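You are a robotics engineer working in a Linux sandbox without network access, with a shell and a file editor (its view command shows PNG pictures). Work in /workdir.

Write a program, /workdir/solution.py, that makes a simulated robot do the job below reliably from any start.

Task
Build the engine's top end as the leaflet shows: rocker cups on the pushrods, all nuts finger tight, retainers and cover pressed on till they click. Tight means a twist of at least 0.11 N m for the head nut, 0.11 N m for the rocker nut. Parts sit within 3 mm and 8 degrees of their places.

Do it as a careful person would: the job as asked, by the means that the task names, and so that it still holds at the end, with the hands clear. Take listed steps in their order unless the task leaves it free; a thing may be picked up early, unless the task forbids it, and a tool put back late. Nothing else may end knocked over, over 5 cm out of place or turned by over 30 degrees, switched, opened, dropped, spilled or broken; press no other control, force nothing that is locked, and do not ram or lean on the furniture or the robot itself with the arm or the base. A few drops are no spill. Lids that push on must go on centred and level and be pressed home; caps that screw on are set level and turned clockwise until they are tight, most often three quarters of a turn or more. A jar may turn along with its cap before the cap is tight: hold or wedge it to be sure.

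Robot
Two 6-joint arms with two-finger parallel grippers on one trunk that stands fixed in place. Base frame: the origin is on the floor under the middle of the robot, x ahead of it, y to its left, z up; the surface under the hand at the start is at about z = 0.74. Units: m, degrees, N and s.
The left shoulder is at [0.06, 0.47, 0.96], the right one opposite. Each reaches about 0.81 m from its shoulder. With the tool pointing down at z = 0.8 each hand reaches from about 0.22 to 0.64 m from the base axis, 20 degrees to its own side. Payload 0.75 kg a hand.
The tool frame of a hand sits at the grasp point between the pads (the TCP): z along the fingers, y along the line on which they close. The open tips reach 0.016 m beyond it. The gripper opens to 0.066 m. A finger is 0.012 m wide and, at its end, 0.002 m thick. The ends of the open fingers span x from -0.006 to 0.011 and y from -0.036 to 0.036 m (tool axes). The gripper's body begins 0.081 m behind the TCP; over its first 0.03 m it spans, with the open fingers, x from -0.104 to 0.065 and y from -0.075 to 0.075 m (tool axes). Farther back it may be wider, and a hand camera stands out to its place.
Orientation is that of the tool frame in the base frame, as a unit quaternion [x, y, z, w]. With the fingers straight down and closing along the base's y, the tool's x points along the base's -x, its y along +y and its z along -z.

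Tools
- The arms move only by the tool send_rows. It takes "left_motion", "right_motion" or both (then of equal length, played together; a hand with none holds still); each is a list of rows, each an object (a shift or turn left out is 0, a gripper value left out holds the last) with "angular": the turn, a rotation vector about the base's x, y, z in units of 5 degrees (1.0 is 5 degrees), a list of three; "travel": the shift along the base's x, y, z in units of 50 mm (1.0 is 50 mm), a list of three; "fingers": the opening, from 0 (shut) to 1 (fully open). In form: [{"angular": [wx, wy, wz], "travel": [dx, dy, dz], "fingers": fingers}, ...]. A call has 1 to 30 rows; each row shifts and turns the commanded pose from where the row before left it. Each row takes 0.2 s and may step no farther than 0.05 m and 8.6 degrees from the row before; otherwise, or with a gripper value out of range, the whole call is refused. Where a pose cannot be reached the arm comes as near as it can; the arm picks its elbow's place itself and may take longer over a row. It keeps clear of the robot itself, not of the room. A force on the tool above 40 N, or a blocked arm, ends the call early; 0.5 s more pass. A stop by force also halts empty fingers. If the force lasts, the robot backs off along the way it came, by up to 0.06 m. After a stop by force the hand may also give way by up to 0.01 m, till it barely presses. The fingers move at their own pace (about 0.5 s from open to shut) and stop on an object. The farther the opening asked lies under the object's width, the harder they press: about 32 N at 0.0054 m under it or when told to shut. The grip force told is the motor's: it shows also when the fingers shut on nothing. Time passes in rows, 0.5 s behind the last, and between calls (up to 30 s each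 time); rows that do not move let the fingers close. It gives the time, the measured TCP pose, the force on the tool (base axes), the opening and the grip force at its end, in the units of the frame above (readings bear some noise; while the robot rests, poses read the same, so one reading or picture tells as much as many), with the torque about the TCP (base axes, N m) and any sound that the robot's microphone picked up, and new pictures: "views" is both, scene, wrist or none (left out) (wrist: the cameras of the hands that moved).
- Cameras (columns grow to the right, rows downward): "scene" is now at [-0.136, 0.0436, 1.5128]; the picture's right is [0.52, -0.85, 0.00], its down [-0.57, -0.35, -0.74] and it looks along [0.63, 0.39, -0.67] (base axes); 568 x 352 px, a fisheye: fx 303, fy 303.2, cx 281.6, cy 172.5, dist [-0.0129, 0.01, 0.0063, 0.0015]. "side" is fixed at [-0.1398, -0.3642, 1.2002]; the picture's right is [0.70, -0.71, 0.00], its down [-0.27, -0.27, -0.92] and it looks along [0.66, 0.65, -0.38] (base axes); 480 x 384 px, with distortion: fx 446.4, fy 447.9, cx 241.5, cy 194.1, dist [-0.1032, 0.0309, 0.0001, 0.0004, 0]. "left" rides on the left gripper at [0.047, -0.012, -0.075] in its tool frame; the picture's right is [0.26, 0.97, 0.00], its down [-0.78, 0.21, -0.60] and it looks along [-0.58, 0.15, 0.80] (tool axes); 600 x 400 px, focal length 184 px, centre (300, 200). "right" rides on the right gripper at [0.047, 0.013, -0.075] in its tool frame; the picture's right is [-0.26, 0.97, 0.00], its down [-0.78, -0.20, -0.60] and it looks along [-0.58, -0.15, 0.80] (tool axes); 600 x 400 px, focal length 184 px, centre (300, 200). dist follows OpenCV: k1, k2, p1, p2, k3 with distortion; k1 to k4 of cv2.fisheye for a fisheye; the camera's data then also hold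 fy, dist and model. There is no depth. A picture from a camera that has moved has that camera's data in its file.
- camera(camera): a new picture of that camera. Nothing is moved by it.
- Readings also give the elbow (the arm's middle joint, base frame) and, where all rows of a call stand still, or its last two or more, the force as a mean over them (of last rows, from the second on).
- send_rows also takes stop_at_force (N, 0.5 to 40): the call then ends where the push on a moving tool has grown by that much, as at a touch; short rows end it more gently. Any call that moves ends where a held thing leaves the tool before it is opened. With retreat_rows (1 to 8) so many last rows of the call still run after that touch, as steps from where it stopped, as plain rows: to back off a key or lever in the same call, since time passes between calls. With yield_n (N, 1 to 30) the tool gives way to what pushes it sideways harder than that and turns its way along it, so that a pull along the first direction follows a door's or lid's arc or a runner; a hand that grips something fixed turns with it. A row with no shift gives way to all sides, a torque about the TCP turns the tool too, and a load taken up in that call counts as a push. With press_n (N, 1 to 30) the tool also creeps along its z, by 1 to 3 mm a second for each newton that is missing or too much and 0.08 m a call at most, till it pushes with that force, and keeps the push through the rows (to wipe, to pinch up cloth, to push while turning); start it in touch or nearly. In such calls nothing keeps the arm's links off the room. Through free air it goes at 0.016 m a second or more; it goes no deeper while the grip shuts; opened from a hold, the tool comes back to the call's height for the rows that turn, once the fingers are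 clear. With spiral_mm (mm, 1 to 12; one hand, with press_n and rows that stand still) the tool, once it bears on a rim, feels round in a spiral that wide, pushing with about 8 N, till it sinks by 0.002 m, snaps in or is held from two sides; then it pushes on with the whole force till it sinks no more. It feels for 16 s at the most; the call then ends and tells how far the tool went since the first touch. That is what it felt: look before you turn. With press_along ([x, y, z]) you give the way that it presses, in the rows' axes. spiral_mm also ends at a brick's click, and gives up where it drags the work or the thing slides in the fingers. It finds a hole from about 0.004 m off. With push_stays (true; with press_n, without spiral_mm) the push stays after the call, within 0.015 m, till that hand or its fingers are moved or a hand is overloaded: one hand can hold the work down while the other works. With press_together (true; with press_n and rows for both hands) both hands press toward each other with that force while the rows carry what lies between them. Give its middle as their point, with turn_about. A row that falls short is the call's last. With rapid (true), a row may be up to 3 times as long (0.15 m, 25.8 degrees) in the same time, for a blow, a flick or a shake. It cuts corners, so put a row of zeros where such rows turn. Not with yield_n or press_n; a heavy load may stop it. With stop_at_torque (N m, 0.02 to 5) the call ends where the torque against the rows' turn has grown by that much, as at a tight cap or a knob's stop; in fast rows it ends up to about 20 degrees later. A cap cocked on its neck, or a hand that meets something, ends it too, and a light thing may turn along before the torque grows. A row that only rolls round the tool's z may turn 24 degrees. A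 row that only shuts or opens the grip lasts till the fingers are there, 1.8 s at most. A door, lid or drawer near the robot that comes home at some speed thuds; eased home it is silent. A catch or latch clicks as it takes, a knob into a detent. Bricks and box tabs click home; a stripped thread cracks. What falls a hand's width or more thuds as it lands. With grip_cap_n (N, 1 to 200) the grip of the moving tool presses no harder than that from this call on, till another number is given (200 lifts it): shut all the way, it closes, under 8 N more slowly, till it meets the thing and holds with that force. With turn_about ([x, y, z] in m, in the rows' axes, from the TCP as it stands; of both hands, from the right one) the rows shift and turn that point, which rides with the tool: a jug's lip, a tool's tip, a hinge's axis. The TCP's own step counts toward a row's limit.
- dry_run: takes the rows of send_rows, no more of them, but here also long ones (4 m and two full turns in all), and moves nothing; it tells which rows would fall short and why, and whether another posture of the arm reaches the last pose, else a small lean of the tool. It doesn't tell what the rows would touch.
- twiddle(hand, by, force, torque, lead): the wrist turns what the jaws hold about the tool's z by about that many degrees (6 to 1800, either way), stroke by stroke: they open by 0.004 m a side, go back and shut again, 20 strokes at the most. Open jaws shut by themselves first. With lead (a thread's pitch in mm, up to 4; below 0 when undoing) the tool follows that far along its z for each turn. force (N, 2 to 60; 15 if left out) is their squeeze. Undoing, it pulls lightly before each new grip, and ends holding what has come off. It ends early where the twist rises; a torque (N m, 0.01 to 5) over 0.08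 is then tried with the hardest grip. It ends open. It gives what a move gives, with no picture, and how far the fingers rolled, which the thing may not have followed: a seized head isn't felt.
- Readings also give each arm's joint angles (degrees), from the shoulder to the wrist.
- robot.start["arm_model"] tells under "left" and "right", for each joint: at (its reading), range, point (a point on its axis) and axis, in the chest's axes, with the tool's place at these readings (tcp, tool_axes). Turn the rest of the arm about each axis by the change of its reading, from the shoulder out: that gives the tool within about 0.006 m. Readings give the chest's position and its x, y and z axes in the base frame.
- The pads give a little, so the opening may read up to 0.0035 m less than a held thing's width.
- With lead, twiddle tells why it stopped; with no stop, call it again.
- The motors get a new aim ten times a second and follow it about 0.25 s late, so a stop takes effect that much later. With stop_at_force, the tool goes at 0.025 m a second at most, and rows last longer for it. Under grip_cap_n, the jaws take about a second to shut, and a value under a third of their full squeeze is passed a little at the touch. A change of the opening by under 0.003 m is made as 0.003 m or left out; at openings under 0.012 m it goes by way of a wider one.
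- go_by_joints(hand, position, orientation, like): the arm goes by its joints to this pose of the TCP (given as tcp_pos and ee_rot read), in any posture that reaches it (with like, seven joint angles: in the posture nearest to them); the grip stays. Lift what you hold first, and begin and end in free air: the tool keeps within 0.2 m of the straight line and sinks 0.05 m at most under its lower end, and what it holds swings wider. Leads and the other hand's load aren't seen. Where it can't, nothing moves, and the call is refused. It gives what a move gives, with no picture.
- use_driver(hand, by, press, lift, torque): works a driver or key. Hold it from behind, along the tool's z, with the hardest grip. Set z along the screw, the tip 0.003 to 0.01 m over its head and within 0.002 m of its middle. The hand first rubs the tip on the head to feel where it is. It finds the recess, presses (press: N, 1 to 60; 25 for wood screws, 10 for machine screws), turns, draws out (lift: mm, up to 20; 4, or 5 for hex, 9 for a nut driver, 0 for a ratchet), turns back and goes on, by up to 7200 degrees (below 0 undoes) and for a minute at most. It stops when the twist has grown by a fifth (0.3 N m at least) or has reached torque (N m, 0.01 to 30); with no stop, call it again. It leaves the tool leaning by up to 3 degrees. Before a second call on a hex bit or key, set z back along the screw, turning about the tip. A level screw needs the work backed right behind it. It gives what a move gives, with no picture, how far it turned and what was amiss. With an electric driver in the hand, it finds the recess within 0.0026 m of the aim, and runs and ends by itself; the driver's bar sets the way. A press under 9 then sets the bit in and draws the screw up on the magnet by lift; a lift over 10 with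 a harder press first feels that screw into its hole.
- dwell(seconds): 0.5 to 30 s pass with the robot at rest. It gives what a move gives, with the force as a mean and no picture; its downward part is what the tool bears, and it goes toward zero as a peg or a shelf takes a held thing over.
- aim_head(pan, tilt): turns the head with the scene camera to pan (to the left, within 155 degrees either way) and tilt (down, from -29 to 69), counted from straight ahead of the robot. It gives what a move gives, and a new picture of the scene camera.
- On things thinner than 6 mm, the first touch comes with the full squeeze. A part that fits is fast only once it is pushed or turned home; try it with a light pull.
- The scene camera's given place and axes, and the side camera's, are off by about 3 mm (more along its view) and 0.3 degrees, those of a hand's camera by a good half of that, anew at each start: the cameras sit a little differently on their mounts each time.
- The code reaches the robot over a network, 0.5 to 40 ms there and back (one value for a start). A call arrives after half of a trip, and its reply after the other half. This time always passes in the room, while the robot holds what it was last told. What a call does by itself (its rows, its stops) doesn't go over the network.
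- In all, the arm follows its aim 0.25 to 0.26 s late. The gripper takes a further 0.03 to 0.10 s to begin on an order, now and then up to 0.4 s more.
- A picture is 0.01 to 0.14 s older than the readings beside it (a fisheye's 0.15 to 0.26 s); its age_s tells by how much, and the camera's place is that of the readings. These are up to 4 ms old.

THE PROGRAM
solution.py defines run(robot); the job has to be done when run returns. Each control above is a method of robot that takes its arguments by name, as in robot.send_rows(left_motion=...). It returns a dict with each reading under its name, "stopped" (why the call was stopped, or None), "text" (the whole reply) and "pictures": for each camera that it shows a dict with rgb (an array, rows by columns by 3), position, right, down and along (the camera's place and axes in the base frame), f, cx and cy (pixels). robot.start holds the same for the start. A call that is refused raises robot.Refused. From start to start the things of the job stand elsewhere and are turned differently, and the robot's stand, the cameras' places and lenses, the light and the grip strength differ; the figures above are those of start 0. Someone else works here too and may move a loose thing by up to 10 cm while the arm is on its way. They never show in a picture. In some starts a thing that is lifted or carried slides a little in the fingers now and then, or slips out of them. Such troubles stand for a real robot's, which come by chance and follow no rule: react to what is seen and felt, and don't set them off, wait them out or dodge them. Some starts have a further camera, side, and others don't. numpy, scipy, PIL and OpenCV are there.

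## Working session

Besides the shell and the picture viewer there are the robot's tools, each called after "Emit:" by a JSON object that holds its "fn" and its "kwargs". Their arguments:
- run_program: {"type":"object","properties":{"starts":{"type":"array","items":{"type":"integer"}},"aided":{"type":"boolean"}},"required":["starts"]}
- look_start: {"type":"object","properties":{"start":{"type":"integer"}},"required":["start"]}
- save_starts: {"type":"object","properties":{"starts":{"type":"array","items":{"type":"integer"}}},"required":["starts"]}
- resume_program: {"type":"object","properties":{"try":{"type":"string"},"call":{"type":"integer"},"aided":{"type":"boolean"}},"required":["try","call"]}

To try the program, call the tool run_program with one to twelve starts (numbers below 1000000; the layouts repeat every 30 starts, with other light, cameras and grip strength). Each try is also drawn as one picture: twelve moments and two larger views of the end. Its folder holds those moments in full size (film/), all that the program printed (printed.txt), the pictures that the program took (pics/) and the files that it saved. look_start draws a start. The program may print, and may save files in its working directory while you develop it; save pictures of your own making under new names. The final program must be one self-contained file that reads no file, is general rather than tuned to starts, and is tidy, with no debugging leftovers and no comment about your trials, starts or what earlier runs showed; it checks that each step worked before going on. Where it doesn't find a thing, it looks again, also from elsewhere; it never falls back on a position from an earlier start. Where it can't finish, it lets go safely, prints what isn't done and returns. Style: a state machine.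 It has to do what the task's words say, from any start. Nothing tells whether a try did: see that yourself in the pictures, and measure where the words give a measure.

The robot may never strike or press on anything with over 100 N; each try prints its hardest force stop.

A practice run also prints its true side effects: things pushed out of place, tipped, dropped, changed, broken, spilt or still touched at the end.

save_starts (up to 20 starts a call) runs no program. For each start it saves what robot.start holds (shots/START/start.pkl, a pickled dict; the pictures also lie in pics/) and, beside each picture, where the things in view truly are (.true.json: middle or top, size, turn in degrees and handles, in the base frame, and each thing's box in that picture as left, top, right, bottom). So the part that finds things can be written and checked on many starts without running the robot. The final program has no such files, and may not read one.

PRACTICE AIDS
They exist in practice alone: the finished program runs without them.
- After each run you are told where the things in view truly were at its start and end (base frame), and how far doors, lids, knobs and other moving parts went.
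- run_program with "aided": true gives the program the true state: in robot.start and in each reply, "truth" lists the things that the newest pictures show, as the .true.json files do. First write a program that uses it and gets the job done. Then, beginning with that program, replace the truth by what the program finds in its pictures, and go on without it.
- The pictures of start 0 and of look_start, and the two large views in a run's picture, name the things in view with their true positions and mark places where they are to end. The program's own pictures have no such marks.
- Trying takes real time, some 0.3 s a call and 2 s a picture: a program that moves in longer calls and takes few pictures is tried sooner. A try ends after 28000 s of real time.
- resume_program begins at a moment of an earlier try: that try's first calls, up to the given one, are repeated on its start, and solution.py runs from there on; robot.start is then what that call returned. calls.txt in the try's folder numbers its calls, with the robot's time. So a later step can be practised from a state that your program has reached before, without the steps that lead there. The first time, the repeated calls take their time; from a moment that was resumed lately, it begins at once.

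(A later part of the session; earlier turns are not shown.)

```bash
cd /workdir; cat src/c_parts.py | sed -n 1,243p
```

```text
# ------------------------------------------------------------------ the kit
# The engine's parts share their axes: x along the long side, y toward the pushrods, z up from the part's foot.

TABLE = 740.0
STUDS = [(-54, -43), (54, 43), (54, -43), (-54, 43)]
DOWEL_HOLES = [(-54, -10), (54, -10)]
VALVES = [(-21.2, -24.2), (21.2, -24.2)]
ROCKER_STUDS = [(-21.2, 0), (21.2, 0)]
PUSHROD_HOLES = [(-21.1, 26.3), (21.1, 26.3)]
DECK = 82.0
STUD = 41.2
HEAD = 30.3


def hexagon(radius):
    return [(radius * math.cos(i * math.pi / 3), radius * math.sin(i * math.pi / 3)) for i in range(6)]


def block_shape():
    """Its origin lies on the deck."""
    shape = Shape().solid(-62, 62, -52, 52, -75, 0).rectangle(-62, 62, -52, 52, 0, 4).ring(0, -15, 0, 28.1, 40)
    shape.solid(-68.9, 68.9, -57.8, 57.8, -63, -9.5).rectangle(-68.9, 68.9, -57.8, 57.8, -9.5, 4)
    shape.solid(-88.8, 88.8, -74.2, 74.2, -DECK, -74.9).rectangle(-88.8, 88.8, -74.2, 74.2, -74.9, 5)
    for x, y in STUDS:
        shape.rod(x, y, 3.6, 0, STUD).ring(math.copysign(79.3, x), math.copysign(64.3, y), -69.9, 4.7)
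    for x, y in DOWEL_HOLES:
        shape.ring(x, y, 0, 5.2)
    for x, y in PUSHROD_HOLES:
        shape.ring(x, y, 0, 3.7)
    return shape


def gasket_shape():
    shape = Shape().rectangle(-62, 62, -52, 52, 2).ring(0, -15, 2, 27.5, 40)
    shape.solid(-62, 62, 12.5, 52, 0, 2).solid(-62, 62, -52, -42.5, 0, 2)
    shape.solid(-62, -27.5, -52, 52, 0, 2).solid(27.5, 62, -52, 52, 0, 2)
    for holes, radius in ((STUDS, 4.7), (DOWEL_HOLES, 5.4), (PUSHROD_HOLES, 4.95)):
        for x, y in holes:
            shape.ring(x, y, 2, radius)
    return shape


def head_shape():
    top = Shape().solid(-69, 69, -58, 58, -HEAD + 2, -0.5).rectangle(-69, 69, -58, 58, -0.5, 4)
    top.solid(-62, 62, -52, 52, -HEAD, 0).solid(-11, 11, -66, -57, -27, -5)
    top.solid(-34.3, 34.3, -41, 41, 0, 5.4).rectangle(-34.3, 34.3, -41, 41, 5.4).box(-28.1, 28.1, -8, 8, 5.4, 24.2, foot=False)
    for holes, z, radius in ((STUDS, 0.3, 4.75), (DOWEL_HOLES, 0.3, 5.45), (PUSHROD_HOLES, 5.5, 3.7)):
        for x, y in holes:
            top.ring(x, y, z, radius)
    for x, y in ROCKER_STUDS:
        top.rod(x, y, 6.05, 24.2, 41.8).rod(x, y, 2.9, 41.8, 57.9)
    for x, y in VALVES:
        top.rod(x, y, 6.2, 5.4, 12.6, foot=True).rod(x, y, 2.85, 12.6, 37.5)
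    return Shape().add(top, flat(z=HEAD))


def nut_shape(radius, bore, height, flange=0.0):
    shape = Shape().path(hexagon(radius), height, 2).path(hexagon(bore), height, 2)
    shape.cylinders.append((0, 0, radius * 0.87, 0, height))
    for x, y in hexagon(radius):
        shape.line((x, y, 2 if flange else 0), (x, y, height), 2)
    if flange:
        shape.cylinders.append((0, 0, flange, 0, 1))
    return shape.ring(0, 0, 0.8, flange, 20) if flange else shape.path(hexagon(radius), 0, 2)


def rocker_shape():
    shape = Shape().rod(0, 0, 7.45, 2.5, 12, foot=True).rod(0, 25.1, 7.4, 0, 12, foot=True).ring(0, 25.1, 15, 3.9)
    shape.ring(0, 0, 12, 3.15).ring(0, 0, 2.5, 3.15).ring(0, 25.1, 0, 3.7)
    for side in (-1, 1):
        for z in (2.7, 12):
            shape.line((side * 6.4, -6, z), (side * 3.5, -30.9, z), 2).line((side * 6.4, 6, z), (side * 6.1, 21, z), 2)
        shape.line((side * 3.5, -30.9, 1), (side * 3.5, -30.9, 12), 2).line((side * 3.3, -30, 0), (side * 3.3, -22, 0), 2)
    shape.line((-3.5, -30.9, 12), (3.5, -30.9, 12), 2)
    shape.cylinders.append((0, 25.1, 3.9, 0, 15))
    return shape.solid(-3.5, 3.5, -30.9, -22, 0, 12).solid(-4.3, 4.3, -23, 0, 2.7, 12).solid(-6.1, 6.1, -7, 25, 2.7, 12)


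def rod_shape(*sections):
    shape = Shape().ball(3, 2.9).ball(107, 2.9)
    for z0, z1 in sections:
        shape.rod(0, 0, 2.9, z0, z1, top=False, step=3)
    return shape


def tray_shape():
    """Its origin lies on the board, in the middle of the row of head nuts."""
    shape = Shape().rectangle(-120.6, 126.5, -29.4, 207, 0, 6).solid(-120.6, 126.5, -29.4, 207, -10, 0)
    for x in (-87, -37):
        shape.ring(x, 180, 7, 5.3).ring(x, 120, 5, 5)
    for x in (33, 88):
        shape.ring(x, 180, 34.7, 3.6)
    return shape.box(8, 113, 159.7, 200, 0, 34.7, 4).box(-111.8, -12, 159.4, 197, 0, 7, 4, foot=False)


def leaflet_shape():
    """Its origin lies in the middle of the lower edge; it leans back toward y."""
    shape = Shape()
    corners = [(-210, 0, 0), (210, 0, 0), (210, 145, 262), (-210, 145, 262)]
    for a, b in zip(corners, corners[1:] + corners[:1]):
        shape.line(a, b, 8)
    shape.boxes.append((frame((0, 75, 129), spin((math.atan2(262, 145), 0, 0))), np.array([210, 150, 0.5])))
    return shape.solid(-210, 210, 0, 190, 0, 0.5)


def disc(radius, z, inner=0.0):
    """Points spread over a level disc or ring."""
    i = np.arange(24)
    r = np.sqrt(inner ** 2 + (radius ** 2 - inner ** 2) * (i + 0.5) / 24)
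    return np.c_[r * np.cos(2.4 * i), r * np.sin(2.4 * i), 0 * r + z]


def resting(skin, up):
    """The pose of a shape that lies on level ground, its middle over the origin, with a direction of its own upward."""
    axes = swing(up, UP)
    points = skin @ axes.T
    return frame(-np.r_[(points.min(0) + points.max(0))[:2] / 2, points[:, 2].min()], axes)


SIDE = (0.0, 1.0, 0.0)


class Kind:
    """A sort of thing: how it looks, and how the fingers take it."""

    def __init__(self, name, shape, height, period=None, rest=0.0, tints=(), width=0.0, closings=None,
                 at=(0.0, 0.0), low=0.0, pinch=(3.3, 15.0), spare=12.0, force=200, tilt=0, weight=0.0, pitch=0.0, clicks=False,
                 rise=30.0, ups=(UP,), even=False, topple=18):
        self.name, self.shape, self.height = name, shape, height
        self.skin = shape.skin()
        self.size = np.ptp(self.skin, axis=0).max()
        self.middle = (self.skin.min(0) + self.skin.max(0)) / 2
        self.period = period and period * DEG    # the turn after which it looks the same; None if it is round
        self.keyed = (period or 0) >= 180        # it goes on one way round only
        self.rest = rest                         # height of its origin over the table, where it is laid out
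        self.tints = tints                       # colour, points that show it, weight
        self.width = width                       # between the pads
        self.closings = closings                 # headings of the line on which the fingers close; None for any
        self.at = np.array([*at, 0.0])           # the middle of the grip, seen from above
        self.low = low                           # how far over its origin the fingertips stay
        self.pinch = np.array([pinch[0], 0.0, pinch[1]])    # the point of the tool that comes over or on that middle
        self.spare = spare                       # the fingers come this much wider than the part
        self.force = force
        self.tilt = tilt                         # the best lean of the hand, in degrees
        self.weight = weight
        self.rise = rise                         # that frees it from what it stands in
        self.pitch = pitch                       # of its thread
        self.clicks = clicks                     # it is pressed on till it clicks
        self.plain = not (pitch or clicks)       # it is only set in its place
        self.rests = [resting(self.skin, up) for up in ups]    # the ways in which it may come to lie
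        self.even = even                         # its two ends are alike
        self.topple = topple * DEG               # let go at this lean from a way of lying, it still settles into it
        self.over_end = frame((0, 0, height), np.diag([1.0, -1.0, -1.0]))


BLOCK = Kind("block", block_shape(), STUD, 360, DECK, [("metal", disc(50, 0), 1), ("blue", disc(95, -75, 70), 4)])
TRAY = Kind("tray", tray_shape(), 35, 360, 10, [("wood", disc(115, 0), 1)], at=(3, 89))
LEAFLET = Kind("leaflet", leaflet_shape(), 262, 360, 0, [("paper", disc(60, 40) * (2.5, 0.3, 1), 1)])
PLINTH = Kind("robot", Shape().solid(-150, 172, -700, 700, 760, 836).rod(60, 470, 100, 836, 960), 0)
STAND = Kind("stand", Shape().solid(-60, 60, -50, 50, -14, 0), 0, 180, 14)
GASKET = Kind("gasket", gasket_shape(), 2, 360, 14, [("copper", disc(55, 2), 1)],
              39.5, (90, 270), (0, 32.25), -3.5, (3.0, 12.0), 9.0, 14)
CYLINDER_HEAD = Kind("head", head_shape(), 89, 360, 0, [("metal", disc(60, HEAD), 1), ("table", disc(110, 0, 90), 0.5)],
                     55.5, (0, 180), (0, -1.5), HEAD + 8, (3.3, 12.0), 11.0, tilt=32, weight=7.0)
COVER = Kind("cover", Shape().box(-38, 38, -44, 44, 0, 74).rod(0, 0, 14, 74, 88.8, foot=True), 88.8, 180, 0,
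             [("red", disc(40, 55), 1)], 28, low=75.5, pinch=(2.0, 10.0), spare=16.0, clicks=True, ups=(UP, SIDE, (1, 0, 0)))
DOWEL = Kind("dowel", Shape().rod(0, 0, 4.9, 0.6, 19.2, top=False, foot=True).ring(0, 0, 20, 4.25, 16), 20, width=10, low=11,
             ups=(UP, SIDE), even=True, topple=12)
HEAD_NUT = Kind("head nut", nut_shape(7.35, 4.85, 22, 8.55), 22, 60, width=13, closings=range(30, 360, 60), low=7, pinch=(0.0, 8.0),
                pitch=1.25, ups=(UP, (0, 1, -0.1)))
SPRING = Kind("spring", Shape().rod(0, 0, 9.5, 1, 22.4, foot=True).ring(0, 0, 22.4, 7.7, 20), 22, width=19.5, low=9, pinch=(2.5, 10.0),
              ups=(UP, SIDE), even=True)
RETAINER = Kind("retainer", Shape().rod(0, 0, 9.9, 0, 7.8, foot=True).ring(0, 0, 7.8, 3.5), 8, width=19.8, low=3.0, clicks=True,
                ups=(UP, SIDE), even=True, topple=36)
PUSHROD = Kind("pushrod", rod_shape((3, 107)), 110, width=6, low=85, pinch=(3.0, 7.0), spare=14.0, rise=50.0, ups=(SIDE,), even=True, topple=45)
ROCKER = Kind("rocker", rocker_shape(), 15, 360, width=14.9, closings=(0, 180), low=2.5, pinch=(3.0, 12.0), spare=11.0,
              ups=(UP, (1, 0, 0), (-1, 0, 0), (0, 0.06, -1)), topple=36)
ROCKER_NUT = Kind("rocker nut", nut_shape(7.95, 3.55, 14), 14, 60, width=13.8, closings=range(30, 360, 60), low=3, pinch=(0.0, 10.0),
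                  pitch=1.0, ups=(UP, SIDE), even=True)
COVER_SIDES = [flat(z=37) @ frame(axes=spin((0, angle * DEG, 0))) @ flat(z=-37) for angle in (90, 180, 270)]
ROD_ENDS = rod_shape((3, 21), (98, 107))

TRAY_PLACES = {
    DOWEL: [(-87, 180), (-37, 180)],
    HEAD_NUT: [(-87, 0), (-29, 0), (29, 0), (87, 0)],
    SPRING: [(-87, 120), (-37, 120)],
    RETAINER: [(-87, 60), (-37, 60)],
    PUSHROD: [(33, 180), (88, 180)],
    ROCKER: [(23, 90.7), (68, 90.7)],
    ROCKER_NUT: [(110, 60), (110, 120)],
}

# ------------------------------------------------------------------ the hand (tool frame)

OPEN = 66.0
TIP = 15.6
TIP_CORNERS = np.array([(-1.5, 0, TIP), (8.2, 0, TIP)])


def finger_section(z):
    """Back and front of a finger at z, and where its inner and outer face lie beyond half the gap."""
    up = TIP - z
    return -1.5 - 0.35 * up, 8.2 + 0.207 * up, 0.094 * up, 2.2 + 0.42 * up


def finger_points(levels):
    sections = [(finger_section(z), z) for z in levels]
    return np.array([(x, y, z) for (back, front, inner, outer), z in sections
                     for x in np.linspace(back, front, 4) for y in (inner, outer)])


FINGER = finger_points((TIP, 12, 8, 4, 0, -5, -10, -16, -22, -29, -36, -44, -55))
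KNUCKLE = np.array([(x, y, z) for y in (7, 17, 27) for x, z in
                    ((22, -43), (28, -45), (32, -52), (31, -59), (26, -64), (26, -70), (-27, -70), (-27, -55))], float)
BODY = np.r_[np.mgrid[-104:66:13, -75:76:15, -81:-80].reshape(3, -1).T,
             np.array([(x, y, z) for z in (-110, -150, -190) for x in (-104, -50, 10, 65) for y in (-75, 0, 75)]),
             np.array([(x, y, z) for x, z in ((35, -70), (48, -66), (62, -62), (72, -80)) for y in (-34, -12, 10)])]


def both_sides(points, gap):
    return [(points + (0, gap / 2, 0)) * (1, side, 1) for side in (-1, 1)]


def hand_points(gap):
    """Points all over the hand, and the room that each of them stands for."""
    points = np.concatenate(both_sides(FINGER, gap) + both_sides(KNUCKLE, gap) + [BODY])
    return points, np.interp(points[:, 2], (-70, -36, 0), (10, 3, 0))


def finger_shape(gap):
    """The edges of the fingers that the hand's camera sees against the room."""
    shape = Shape()
    for side in (-1, 1):
        y = gap / 2
        shape.line((-1.5, side * y, TIP), (8.2, side * y, TIP), 1.5)
        shape.line((-1.5, side * y, TIP), (-19.2, side * (y + 4.75), -35), 2.5)
        shape.line((8.2, side * (y + 2.2), TIP), (16.0, side * (y + 18.05), -22), 2.5)
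    return shape


def pointing(yaw, tilt=0.0, roll=0.0):
    """Tool axes with the fingers down, the camera looking toward yaw, and the fingers leaning that way by tilt."""
    return spin(yaw * UP) @ spin((0, -tilt, 0)) @ spin((roll, 0, 0)) @ np.diag([-1.0, 1.0, -1.0])
```

```bash
cd /workdir; cat src/j_plan.py
```

```text
# ------------------------------------------------------------------ choosing grips

SLANTS = ((0, 0), (9, 0), (18, 0), (18, 8), (9, 16), (0, 24))    # rakes and rolls with which a far rocker is reached


def grip_pose(kind, pose, axes, rake=0.0):
    """The tool's pose for taking a thing at pose; with rake, the thing lies that far off the middle of the fingers."""
    tool = frame(carry(pose, kind.at) - axes @ (kind.pinch + (0, rake, 0)), axes)
    lowest = carry(tool, np.concatenate(both_sides(TIP_CORNERS, kind.width + 2 * abs(rake))))[:, 2].min()
    return raised(tool, max(pose[2, 3] + kind.low, TABLE - 0.8) - lowest)


def reach(world, tool):
    return norm(tool[:3, 3] - WRIST * tool[:3, 2] - world.chain.shoulder)


def lever(world, tool):
    """How far out the weight of the hand and its load acts on the shoulder."""
    return norm((tool[:3, 3] - 0.63 * WRIST * tool[:3, 2] - world.chain.shoulder)[:2])


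def stance_cost(world, room, tool, opening, rise):
    """How awkward it is to come down by `rise` to this pose of the tool; None if it cannot be done."""
    if max(reach(world, tool), reach(world, raised(tool, rise))) > REACH + 8:
        return None
    q, above = world.solve(tool), world.solve(raised(tool, rise))
    if q is None or above is None or min(q[2], above[2]) < 30 * DEG or abs(q[4]) < 10 * DEG or max(abs(q[5]), abs(above[5])) > 160 * DEG:
        return None
    points, sizes = hand_points(opening)
    clear = [room.clearance(carry(raised(tool, height), points), sizes, 10) for height in (0, 6, 18)]
    if min(clear) < -1.5:
        return None
    return (3 * max(0.0, 1 - min(clear)) + 0.4 * max(0.0, 7 - min(clear[1:])) + (q[5] / (80 * DEG)) ** 2
            + (q[3] / (50 * DEG)) ** 2 + max(0.0, 45 - q[2] / DEG) / 10 + max(0.0, q[4] / DEG - 105) / 5
            + 12 * world.shuns(tool))


class Grip:
    """A grip on a part that stands upright."""

    def __init__(self, kind, yaw, tilt, roll, rake):
        self.kind, self.yaw, self.tilt, self.roll, self.rake = kind, yaw, tilt, roll, rake
        self.spot = np.r_[kind.at[:2], min(kind.low + 5, kind.height)]    # the point of the part between the pads
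        self.width = kind.width
        self.opening = min(OPEN, kind.width + kind.spare + 2 * abs(rake))
        self.depth = kind.height - kind.low    # how far the fingertips come down beside the part
        self.serves = True                     # the part can be fitted in this grip

    def tool(self, pose, above=0.0):
        """Round things are gripped at a yaw in the room, all others at a yaw of their own."""
        yaw = self.yaw + (heading(pose) if self.kind.closings else 0.0)
        return raised(grip_pose(self.kind, pose, pointing(yaw, self.tilt, self.roll), self.rake), above)


def choose_grip(world, room, thing, tilts, target):
    """The handiest grip on a thing; if a target is given, the same grip must serve there too."""
    kind, pose = thing.kind, world.pose(thing)
    yaws = np.radians([c - 90 for c in kind.closings] if kind.closings else range(-180, 180, 12))
    best = (math.inf, None)
    for rake, roll in [(way * rake, way * roll) for rake, roll in SLANTS for way in (1, -1)][1:] if kind is ROCKER else SLANTS[:1]:
        for tilt in tilts:
            for yaw in yaws:
                cost = abs(tilt - kind.tilt) / 8 + abs(rake) / 3 + abs(roll) + 3 * bool(kind.pitch and tilt)
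                grip = Grip(kind, yaw, tilt * DEG, roll * DEG, rake)
                stances = [grip.tool(pose)] + ([] if target is None else [target @ inverse(pose) @ grip.tool(pose)])
                for tool, opening in zip(stances, (grip.opening, kind.width + 8)):
                    more = stance_cost(world, room, tool, opening, kind.rise) if cost < best[0] else None
                    cost = math.inf if more is None else cost + more
                if cost < best[0]:
                    best = cost, grip
    return best[1]


class SideGrip:
    """A grip on a part that has fallen over; its yaw counts from the heading of the part's long axis."""

    def __init__(self, kind, yaw, tilt, roll, waist, floor, cramped):
        self.kind, self.yaw, self.tilt, self.roll, self.floor = kind, yaw, tilt, roll, floor
        self.spot = np.array([0.0, 0.0, waist])
        self.width = kind.height if abs(math.sin(yaw)) > 0.7 else kind.width
        self.opening = self.width + (5 if cramped else 11) + 10 * abs(math.sin(2 * yaw))
        self.depth = kind.width
        self.bite = 1 if kind is ROCKER else 2 if cramped else 5    # how far the fingertips reach beyond the spot
        # The hand leans over the part's top for the grip, and may lean the other way to stand the part up.
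        self.turn = -tilt * math.cos(yaw) + (40 if tilt > 0 else 48) * DEG
        self.serves = kind is PUSHROD and tilt < 0 and self.turn > 78 * DEG and 60 < waist < 75 and not roll

    def tool(self, pose, above=0.0):
        long = pose[:3, 1 if self.kind is ROCKER else 2]
        axes = spin(self.roll * long) @ pointing(math.atan2(long[1], long[0]) + self.yaw, self.tilt)
        tool = frame(carry(pose, self.spot) - axes @ (3.3, 0, TIP - self.bite), axes)
        lowest = carry(tool, np.concatenate(both_sides(TIP_CORNERS, self.width)))[:, 2].min()
        return raised(tool, above + max(0.0, self.floor - 0.5 - lowest))


def choose_side_grip(world, room, kind, pose, most=math.inf):
    """The cost of the handiest grip on a fallen part, and that grip; best is one in which the part can be stood up."""
    waists = {PUSHROD: (68, 82, 95), ROCKER: (7,)}.get(kind, [max(kind.height - 7, kind.height / 2)])
    options, best = [], (most, None)
    for yaw in (0, 180, 90, -90)[:4 if kind.size < 25 else 2]:
        for waist in waists if yaw % 180 == 0 else [kind.height / 2]:
            floor = room.floor(carry(pose, [(0, 0, waist)]))[0]
            for skew, roll, cramped in [(0, 0, False)] + [(skew, roll, True) for skew in (0, 20, -20) for roll in (0, 20, -20)]:
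                awkward = 6 * cramped + (abs(skew) + 2 * abs(roll)) / 7
                for tilt in range(-40, 49, 4 + 4 * bool(skew or roll)):
                    grip = SideGrip(kind, (yaw + skew) * DEG, tilt * DEG, roll * DEG, waist, floor, cramped)
                    stands = grip.serves if kind is PUSHROD else kind is not ROCKER and grip.turn > 92 * DEG - kind.topple
                    options.append((awkward + (22 - grip.turn / DEG / 4 if stands else 14 + abs(tilt) / 8 + yaw % 180 / 30), grip))
    for cost, grip in sorted(options, key=lambda option: option[0]):
        more = stance_cost(world, room, grip.tool(pose), grip.opening, 30) if cost < best[0] else None
        if more is not None and cost + more < best[0]:
            best = cost + more, grip
    return best if best[1] else (math.inf, None)


def open_spots(world, room, ground, radius):
    """Level places within easy reach, with as much room round them as may be."""
    places = np.c_[ground[:, :2], room.floor(ground)]
    places = places[np.ptp([room.floor(places + point) for point in disc(radius + 8, 0)], axis=0) < 1]
    others = np.concatenate([carry(inverse(back), kind.skin) for kind, back, _ in room.items])
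    free = np.array([norm((others[others[:, 2] > place[2] + 3] - place)[:, :2], axis=1).min() for place in places])
    score = np.minimum(free, 100) - 0.3 * abs(norm((places - world.chain.shoulder)[:, :2], axis=1) - 400)
    score[(free < radius + 12) | (places[:, 2] > TABLE + 12)] = -np.inf
    spots = []
    while len(spots) < 10 and score.max() > -np.inf:
        spots.append(places[score.argmax()])
        score[norm(places - spots[-1], axis=1) < 40] = -np.inf
    return spots


def choose_spot(world, thing, ground, opening):
    """The tool's pose for letting go of a held part so that it settles as nearly upright as may be, and its pose then."""
    kind, room, wrist = thing.kind, Room(world), -thing.pose[2, :3]
    spots, fingers = open_spots(world, room, ground, kind.size / 2), np.concatenate(both_sides(FINGER, opening))
    for rest in kind.rests:
        lying, best = lean(rest) > 1, (math.inf, None, None)
        if lying and kind is not ROCKER:
            rest = rest @ flat(yaw=math.atan2(rest[2, 1], rest[2, 0]) - math.atan2(wrist[1], wrist[0]))
        for short, drop in [(kind.topple * share, drop) for drop in (0.5, 8, 16) for share in (0, 0.4, 0.7, 1)]:
            held = frame(axes=swing(rest[:3, :3] @ wrist, UP, short)) @ rest
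            tool = held @ inverse(thing.pose)
            height = drop - min(carry(held, kind.skin)[:, 2].min(), carry(tool, fingers)[:, 2].min())
            for place in [flat(*spot, yaw * DEG) for spot in spots for yaw in range(0, 360, 30)] * bool(lean(tool) > 114 * DEG):
                cost = short / DEG / 3 + drop
                more = stance_cost(world, room, raised(place, height) @ tool, opening, 25) if cost < best[0] else None
                cost = math.inf if more is None else cost + more
                if lying and cost < best[0]:
                    cost += choose_side_grip(world, room, kind, place @ rest, min(best[0] - cost, 8 if kind is PUSHROD else 18))[0]
                if cost < best[0]:
                    best = cost, raised(place, height) @ tool, place @ rest
        if best[1] is not None:
            return best[1:]
    raise Trouble(f"there is no room to set the {kind.name} down")
```

```bash
cd /workdir; sed -n 1,330p src/k_work.py
```

```text
# ------------------------------------------------------------------ the work

TIGHT = 0.11        # N m
LIFTABLE = 435.0    # the longest lever at which the shoulder lifts the cylinder head
TRIES = 16


class Job:
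    """One part and its seat, which is given in the frame of the thing that it goes on."""

    def __init__(self, thing, base, seat, gates, stop):
        self.thing, self.kind, self.base, self.seat = thing, thing.kind, base, seat
        self.gates = gates    # the heights over its seat at which the part meets a stud or a hole
        self.stop = stop      # the height to which the hand lowers it
        self.until = stop     # and where it lets go, if the hand cannot follow so far
        self.yaw = 0.0
        self.bias = (0, 0)    # how far beside its seat it is aimed
        self.home = None      # where it was laid out
        self.refuted = []     # spots that looked like it, and were something else
        self.felt = False     # whether the fingers have tried its seat for it
        self.fast = self.kind.plain
        self.tries = 0
        self.idle = []        # the wrist's twist while the nut runs freely
        self.strokes = 0


def list_jobs(kit):
    block, head = kit[BLOCK][0], kit[CYLINDER_HEAD][0]
    steps = [(DOWEL, block, DOWEL_HOLES, -8.0, (8.0,), -1.5),
             (GASKET, block, [(0, 0)], 0.0, (STUD, 12.0), 4.5),
             (CYLINDER_HEAD, block, [(0, 0)], 2.0, (STUD - 2, 10.0), -3.0),
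             (HEAD_NUT, block, STUDS, HEAD + 2, (STUD - HEAD - 2,), 7.2),
             (SPRING, head, VALVES, HEAD + 5.4, (32.1, 7.0), -1.0),
             (RETAINER, head, VALVES, HEAD + 27.8, (9.7,), 0.0),
             (PUSHROD, head, PUSHROD_HOLES, -37.5, (HEAD + 42.9, 39.5), -1.0),
             (ROCKER, head, ROCKER_STUDS, HEAD + 39.0, (18.9,), -1.0),
             (ROCKER_NUT, head, ROCKER_STUDS, HEAD + 51.5, (6.4,), 6.3),
             (COVER, head, [(0, 0)], HEAD, (68.0, 6.5), -1.0)]
    return [Job(thing, base, flat(x, y, z), gates, stop)
            for kind, base, places, z, gates, stop in steps for thing, (x, y) in zip(kit[kind], places)]


def likeliest(misses):
    """Where to aim next, after a part has landed on a rim at each of these offsets from its seat."""
    grid = np.mgrid[-2:2.1:0.2, -2:2.1:0.2].reshape(2, -1).T
    odds = np.exp(-(grid ** 2).sum(1) / 0.8)
    for miss in misses:
        odds *= 1 - 0.7 * np.exp(-((grid - miss) ** 2).sum(1) / 0.8)
    return grid[odds.argmax()]


class Builder:
    """The state machine. Each state is a method that does one step, checks it, and names the next state."""

    def __init__(self, robot):
        self.robot = robot
        self.hand = Hand(robot)
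        self.arm, self.world = self.hand.arm, self.hand.world
        self.scout = Scout(robot, self.hand)
        self.block = self.tray = None
        self.jobs, self.job, self.grip = [], None, None
        self.clicks = 0    # heard before the present part was taken up
        self.state = "survey"

    def step(self):
        ending = self.state in ("give_up", "finish", "report")
        try:
            self.state = getattr(self, self.state)()
            if not ending and self.job and self.job.tries > TRIES:
                self.state = "give_up"
        except (Trouble, self.robot.Refused, ValueError) as trouble:
            print(f"{self.state}: {trouble}")
            if ending or self.job is None:
                self.state = "report"
            else:
                self.job.tries += 1
                self.state = "recover" if self.job.tries < 2 * TRIES else "give_up"

    # what the states share

    def seat(self):
        return self.world.pose(self.job.base) @ self.job.seat

    def offset(self):
        """The part's pose, seen from its seat."""
        return inverse(self.seat()) @ self.world.pose(self.job.thing)

    def height(self):
        return self.offset()[2, 3]

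    def aside(self):
        return norm(self.offset()[:2, 3])

    def aim(self, height):
        """The tool's pose that holds the part at this height over its seat."""
        return self.seat() @ flat(*self.job.bias, height, self.job.yaw) @ inverse(self.job.thing.pose)

    def is_threaded(self):
        """Whether the part sits on its stud or in its hole, however far down."""
        return self.aside() < 3.5 and self.height() < self.job.gates[0] + 1.5 and lean(self.offset()) < 12 * DEG

    def is_home(self):
        turn = abs(heading(self.offset())) if self.job.kind.keyed else 0.0
        placed = self.aside() < 2.5 and self.height() < 2.8 and lean(self.offset()) < 7 * DEG and turn < 4.5 * DEG
        return placed and is_seen(self.job.thing)

    def move_part(self, height, free=False):
        self.hand.line(self.aim(height), 3.0, self.job.thing.pose[:3, 3], look=True, free=free)

    def line_up(self, height, within, free=True):
        self.hand.home_in(lambda: self.aim(height), within, 2.0, 5, point=self.job.thing.pose[:3, 3], free=free)

    def sink(self, goal, stride=12.0):
        """Lowers the part in strides; tells whether it got near the goal."""
        while True:
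            start = self.height()
            self.move_part(max(goal, start - stride))
            if self.height() < goal + 2.5:
                return True
            if self.height() > start - 1.3:
                return False

    def feel(self):
        """Lets the part find its way off a rim."""
        self.arm.spiral()
        self.shaken()
        self.hand.look()

    def shaken(self, share=1.0):
        """The block stands loose, and may shift when it is pushed."""
        self.world.loosen(self.block, share * slack((0.5, 0.5, 0.02), (0.01, 0.01, 0.3)))

    def shut(self):
        kind = self.job.kind
        self.hand.fingers(0, grip_cap_n=kind.force)
        self.hand.grip_gap = self.arm.gap
        if not -3.6 - 3 * (not self.grip.serves and kind is ROCKER) < self.arm.gap - self.grip.width < 2.4:
            self.world.shunned.append(self.world.tool())
            self.job.refuted += [carry(self.world.pose(self.job.thing), kind.middle)] * (self.arm.gap < 2)
            self.job.thing.least = SEEN
            raise Trouble(f"the fingers missed the {kind.name}")

    def plan_grip(self, give=0.0):
        job, world, thing, kind = self.job, self.world, self.job.thing, self.job.kind
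        if kind is COVER and abs(heading(self.offset())) > 90 * DEG:
            world.take_as_turned(thing, flat(yaw=math.pi))
        pose, threaded = world.pose(thing), self.is_threaded()
        room = Room(world, [thing] + [other for other in world.things if other.kind is STAND and kind is GASKET], give)
        if lean(pose) < 40 * DEG:
            target = raised(self.seat(), max(job.stop, 0)) if kind.keyed and not threaded else None
            return choose_grip(world, room, thing, [0] if kind.pitch and threaded else range(0, 52, 4), target)
        ends = [choose_side_grip(world, room, kind, end) for end in [pose] + [pose @ kind.over_end] * kind.even]
        if ends[-1][0] < ends[0][0]:
            world.take_as_turned(thing, kind.over_end)
        return min(ends, key=lambda end: end[0])[1]

    def set_down(self):
        """Lets go of the part in the open, and returns the pose in which it should settle there."""
        hand, world, thing, opening = self.hand, self.world, self.job.thing, min(OPEN, self.arm.gap + 7)
        tool, pose = choose_spot(world, thing, self.scout.ground, opening)
        hand.travel(raised(tool, 25))
        hand.home_in(lambda: tool, 4.0, 1.2, 3, 4.0, free=False)
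        world.lay(thing, pose)
        if thing.kind.weight:
            hand.bear(0.0)
            self.arm.relax()
        hand.fingers(opening)
        tool = world.tool()
        back = -tool[:3, 2] * (1, 1, abs(tool[2, 1]) < 0.5)    # a finger that lies over the part tips it back as it leaves
        hand.line(frame(tool[:3, 3] + 18 * unit(back), tool[:3, :3]), 3.0, free=False)
        self.withdraw()
        return pose

    def pull_out(self):
        rise = self.job.gates[0] + 12 - self.height() if self.aside() < 15 else 15.0
        self.hand.line(self.hand.drawn_in(raised(self.world.tool(), max(rise, 3.0))), 5.0, look=True, free=False)

    def view_seat(self):
        self.hand.view(self.job.thing, stances_round(self.seat()[:3, 3] + self.job.kind.height * UP, (0, 30), (45, 70), (0, 15)))

    def withdraw(self, spare=22.0):
        """Draws the open fingers up till they are over the part."""
        world, thing = self.world, self.job.thing
        top = carry(world.pose(thing), thing.kind.skin)[:, 2].max()
        rise = np.clip(top + spare - carry(world.tool(), (0, 0, TIP))[2], 5, 90)
        self.hand.line(self.hand.drawn_in(raised(world.tool(), rise)), 6.0, look=True, free=False)

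    # the states

    def survey(self):
        self.scout.clear_view()
        kit = self.scout.find_kit()
        self.scout.gauge_arm(kit)
        self.block, self.tray = kit[BLOCK][0], kit[TRAY][0]
        self.scout.tell_way_round(self.block)
        self.jobs = list_jobs(kit)
        return "next"

    def next(self):
        if not self.jobs:
            return "finish"
        self.job, self.world.shunned = self.jobs[0], []
        thing = self.job.thing
        if not thing.watched:
            thing.watched = True
            self.world.loosen(thing, slack((0.7, 0.7, 0.1), (0.2, 0.2, 1)))
        self.job.home = self.world.pose(thing)
        return "approach"

    def approach(self):
        """Brings the open fingers over the part, and makes sure that it is there."""
        hand, world, thing, kind = self.hand, self.world, self.job.thing, self.job.kind
        grip = self.plan_grip() or self.plan_grip(give=4.0)
        if grip is None:
            print(f"approach: there is no way to grip the {kind.name} as it seems to lie")
            self.job.refuted.append(carry(world.pose(thing), kind.middle))
            return "search"
        self.grip, planned = grip, world.pose(thing)
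        hand.travel(self.grip.tool(planned, self.grip.depth + 30), self.grip.opening)
        if kind in (GASKET, CYLINDER_HEAD) and not self.is_threaded():
            self.scout.tell_way_round(thing)
        if not is_seen(thing):
            return "search"
        change = difference(world.pose(thing), planned)
        if norm(change[:3]) > 12 or kind.closings and norm(change[3:]) > 12 * DEG:
            self.job.tries += 1
            return "approach"
        return "grasp"

    def search(self):
        """The part has been moved, or has fallen; it may have fallen into its place."""
        job, world, thing = self.job, self.world, self.job.thing
        job.tries += 1
        around, thing.least = world.pose(thing)[:3, 3], SEEN
        if self.aside() < 40:
            world.put(thing, job.base, job.seat @ flat(yaw=job.yaw), slack((0.7, 0.7, 1.5), (1, 1, 4)))
            self.view_seat()
            if job.fast and self.is_home():
                return "check"
            if (thing.support or 0.0) > (SEEN if job.felt else FAINT):    # steel on steel shows faintly; the fingers will tell
                thing.least, job.felt = FAINT, True
                return "approach"
        else:
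            around = (around + job.home[:3, 3]) / 2
        world.lay(thing, job.home)
        self.scout.find_again(thing, around, job.home, job.refuted)
        return "approach"

    def grasp(self):
        job, hand, world, thing, kind, grip = self.job, self.hand, self.world, self.job.thing, self.job.kind, self.grip
        hand.home_in(lambda: grip.tool(world.pose(thing), grip.depth + 5), 2.2, 3.0, 3, 8.0)
        if is_missing(thing):
            self.withdraw(40)
            return "search"
        hand.home_in(lambda: grip.tool(world.pose(thing)), 1.6, 1.3, 3, 4.0, free=False)
        threaded = self.is_threaded()
        if kind.pitch and threaded:
            return "screw"
        self.shut()
        if norm(difference(world.pose(thing), job.home)[:3]) < 8:
            job.home = world.pose(thing)
        world.pinch(thing, grip.spot)
        self.clicks, job.until = self.arm.clicks, job.stop
        if threaded:
            job.yaw = heading(self.offset()) if not kind.period else 0.0
            return "insert"
        thing.least = SEEN
        return "lift"

    def lift(self):
        job, hand, world = self.job, self.hand, self.world
        if job.kind.weight:
            self.slide_nearer(LIFTABLE - 20 * job.tries)
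        start = world.tool()
        hand.bear(job.kind.weight)
        hand.line(raised(start, job.kind.rise), 5.0, look=True, free=False)
        world.loosen(self.tray, slack((0.2, 0.2, 0.01), (0.01, 0.01, 0.05)))
        if world.tool()[2, 3] < start[2, 3] + job.kind.rise / 2:
            hand.bear(0.0)
            hand.line(start, 5.0, look=True, free=False)
            job.tries += 1
            return "lift"
        if job.kind is GASKET and job.home[2, 3] < TABLE + 30 and not any(t.kind is STAND for t in world.things):
            world.add(STAND, job.home)
        return "carry" if self.grip.serves else "regrip"

    def regrip(self):
        """Sets the part down to take it anew; one that has fallen over is stood up on the way."""
        job = self.job
        job.tries += 1
        return "approach" if self.scout.look_close(job.thing, self.set_down()) else "search"

    def slide_nearer(self, limit):
        """The shoulder cannot lift the cylinder head from far out, so it is first slid inward over the table."""
        hand, world = self.hand, self.world
        room, (points, sizes) = Room(world), hand.body([self.arm.gap])
        for _ in range(3):
            start = world.tool()
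            best, inward = (lever(world, start) - 5, None), unit((world.chain.shoulder - start[:3, 3]) * (1, 1, 0))
            if best[0] < limit - 5:
                return
            for bearing in np.radians(range(-75, 76, 15)):
                for distance in range(6, 130, 6):
                    tool = frame(start[:3, 3] + distance * spin(bearing * UP) @ inward, start[:3, :3])
                    q = world.solve(tool, self.arm.q)
                    if q is None or abs(q[4]) < 7 * DEG or room.clearance(carry(raised(tool, 8), points), sizes) < 4:
                        break
                    cost = max(lever(world, tool), limit - 12) + 0.03 * distance
                    best = min(best, (cost, tool), key=lambda pair: pair[0])
            if best[1] is None:
                return
            hand.line(best[1], 4.0, look=True, free=False)

    def choose_yaw(self):
        """The handiest way round to bring the part down to where it is let go; None if the hand does not fit there."""
        job, world, kind = self.job, self.world, self.job.kind
        room, best = Room(world), (math.inf, None)
        for job.yaw in [0.0] if kind.keyed else np.radians(range(0, 360, 10)):
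            cost = stance_cost(world, room, self.aim(max(job.until, 0)), kind.width + 8, job.gates[0] + 10 - max(job.until, 0))
            bends = [world.wrist_bend(self.aim(height)) for height in (job.until, job.gates[0] + 22)]
            if cost is not None and not kind.keyed:
                cost += max(0.0, 25 - min(bends) / DEG)
            if cost is not None and kind is PUSHROD:
                back = inverse(world.pose(job.base))
                eye = (back @ self.aim(job.gates[0] + 15) @ world.mount)[:3, 3]
                cost += 3 * job.base.shape.hides(eye, carry(job.seat, [(0, 0, job.gates[0] + 15)]), 2.0)[0]
            if cost is not None and cost < best[0]:
                best = cost, job.yaw
        return best[1]
```

```bash
cd /workdir; ls runs/073_start144/pics | grep png | tr '\n' ' '; echo; cat dev/stub.sh; cat dev/mont.py | head -40; cat dev/seg.sh
```

```text
000_left.png 000_right.png 000_scene.png 000_side.png 005_scene.png 006_left.png 009_left.png 010_left.png 012_left.png 013_left.png 015_left.png 016_left.png 018_left.png 019_left.png 020_left.png 023_left.png 024_left.png 026_left.png 027_left.png 028_left.png 030_left.png 032_left.png 033_left.png 035_left.png 036_left.png 038_left.png 040_left.png 041_left.png 043_left.png 044_left.png 045_left.png 046_left.png 048_left.png 049_left.png 051_left.png 055_left.png 056_left.png 057_left.png 060_left.png 061_left.png 066_left.png 067_left.png 069_left.png 073_left.png 074_left.png 075_left.png 076_left.png 077_left.png 082_left.png 085_left.png 087_left.png 088_left.png 089_left.png 090_left.png 095_left.png 096_left.png 097_left.png 099_left.png 100_left.png 104_left.png 105_left.png 107_left.png 109_left.png 111_left.png 112_left.png 114_left.png 115_left.png 117_left.png 118_left.png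 120_left.png 121_left.png 124_left.png 125_left.png 126_left.png 127_left.png 128_left.png 133_left.png 134_left.png 136_left.png 137_left.png 140_left.png 141_left.png 143_left.png 144_left.png 146_left.png 148_left.png 150_left.png 151_left.png 152_left.png 153_left.png 157_left.png 158_left.png 159_left.png 162_left.png 163_left.png 165_left.png 167_left.png 168_left.png 170_left.png 171_left.png 172_left.png 173_left.png 176_left.png 177_left.png 178_left.png 180_left.png 181_left.png 182_left.png 185_left.png 186_left.png 187_left.png 190_left.png 
printf "import sys\nsys.path.insert(0,'/workdir/dev')\nfrom ${1:-h} import run\n" > /workdir/solution.py
import sys,cv2,numpy as np
def mont(files,cols,out,scale=1.0,labels=None):
    ims=[cv2.imread(f) if isinstance(f,str) else f for f in files]
    h=max(i.shape[0] for i in ims);w=max(i.shape[1] for i in ims)
    rows=(len(ims)+cols-1)//cols
    M=np.zeros((rows*h,cols*w,3),np.uint8)
    for k,i in enumerate(ims):
        M[k//cols*h:k//cols*h+i.shape[0],k%cols*w:k%cols*w+i.shape[1]]=i
        if labels: cv2.putText(M,str(labels[k]),(k%cols*w+4,k//cols*h+16),0,0.55,(0,255,255),1)
    if scale!=1: M=cv2.resize(M,None,fx=scale,fy=scale,interpolation=cv2.INTER_CUBIC if scale>1 else cv2.INTER_AREA)
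    cv2.imwrite(out,M)
if __name__=='__main__':
    mont(sys.argv[4:],int(sys.argv[2]),sys.argv[1],float(sys.argv[3]),[f.split('/')[-1] for f in sys.argv[4:]])
# seg.sh run from to : compact log
awk -v a=$2 -v b=$3 '{n=($1=="=="||$1==">>")?$2:$1; if(n+0>=a&&n+0<=b||($1=="SLIP"||$1=="!!"||$1=="Grip"||$1=="found"||$1=="SideGrip"||$1=="spot")&&l>=a&&l<=b)print; if(n+0>0)l=n+0}' /workdir/runs/$1/log.txt | sed -E 's/(block|tray|cover|gasket):[0-9.]+ //g;s/err \[[^]]*\] \[[^]]*\] //;s/ t[0-9]+ / /;s/\/[0-9]+N//;s/ +/ /g;s/\[ /[/g;s/ cpu.*//;s/; the commanded.*//' | cut -c1-${4:-170}
```

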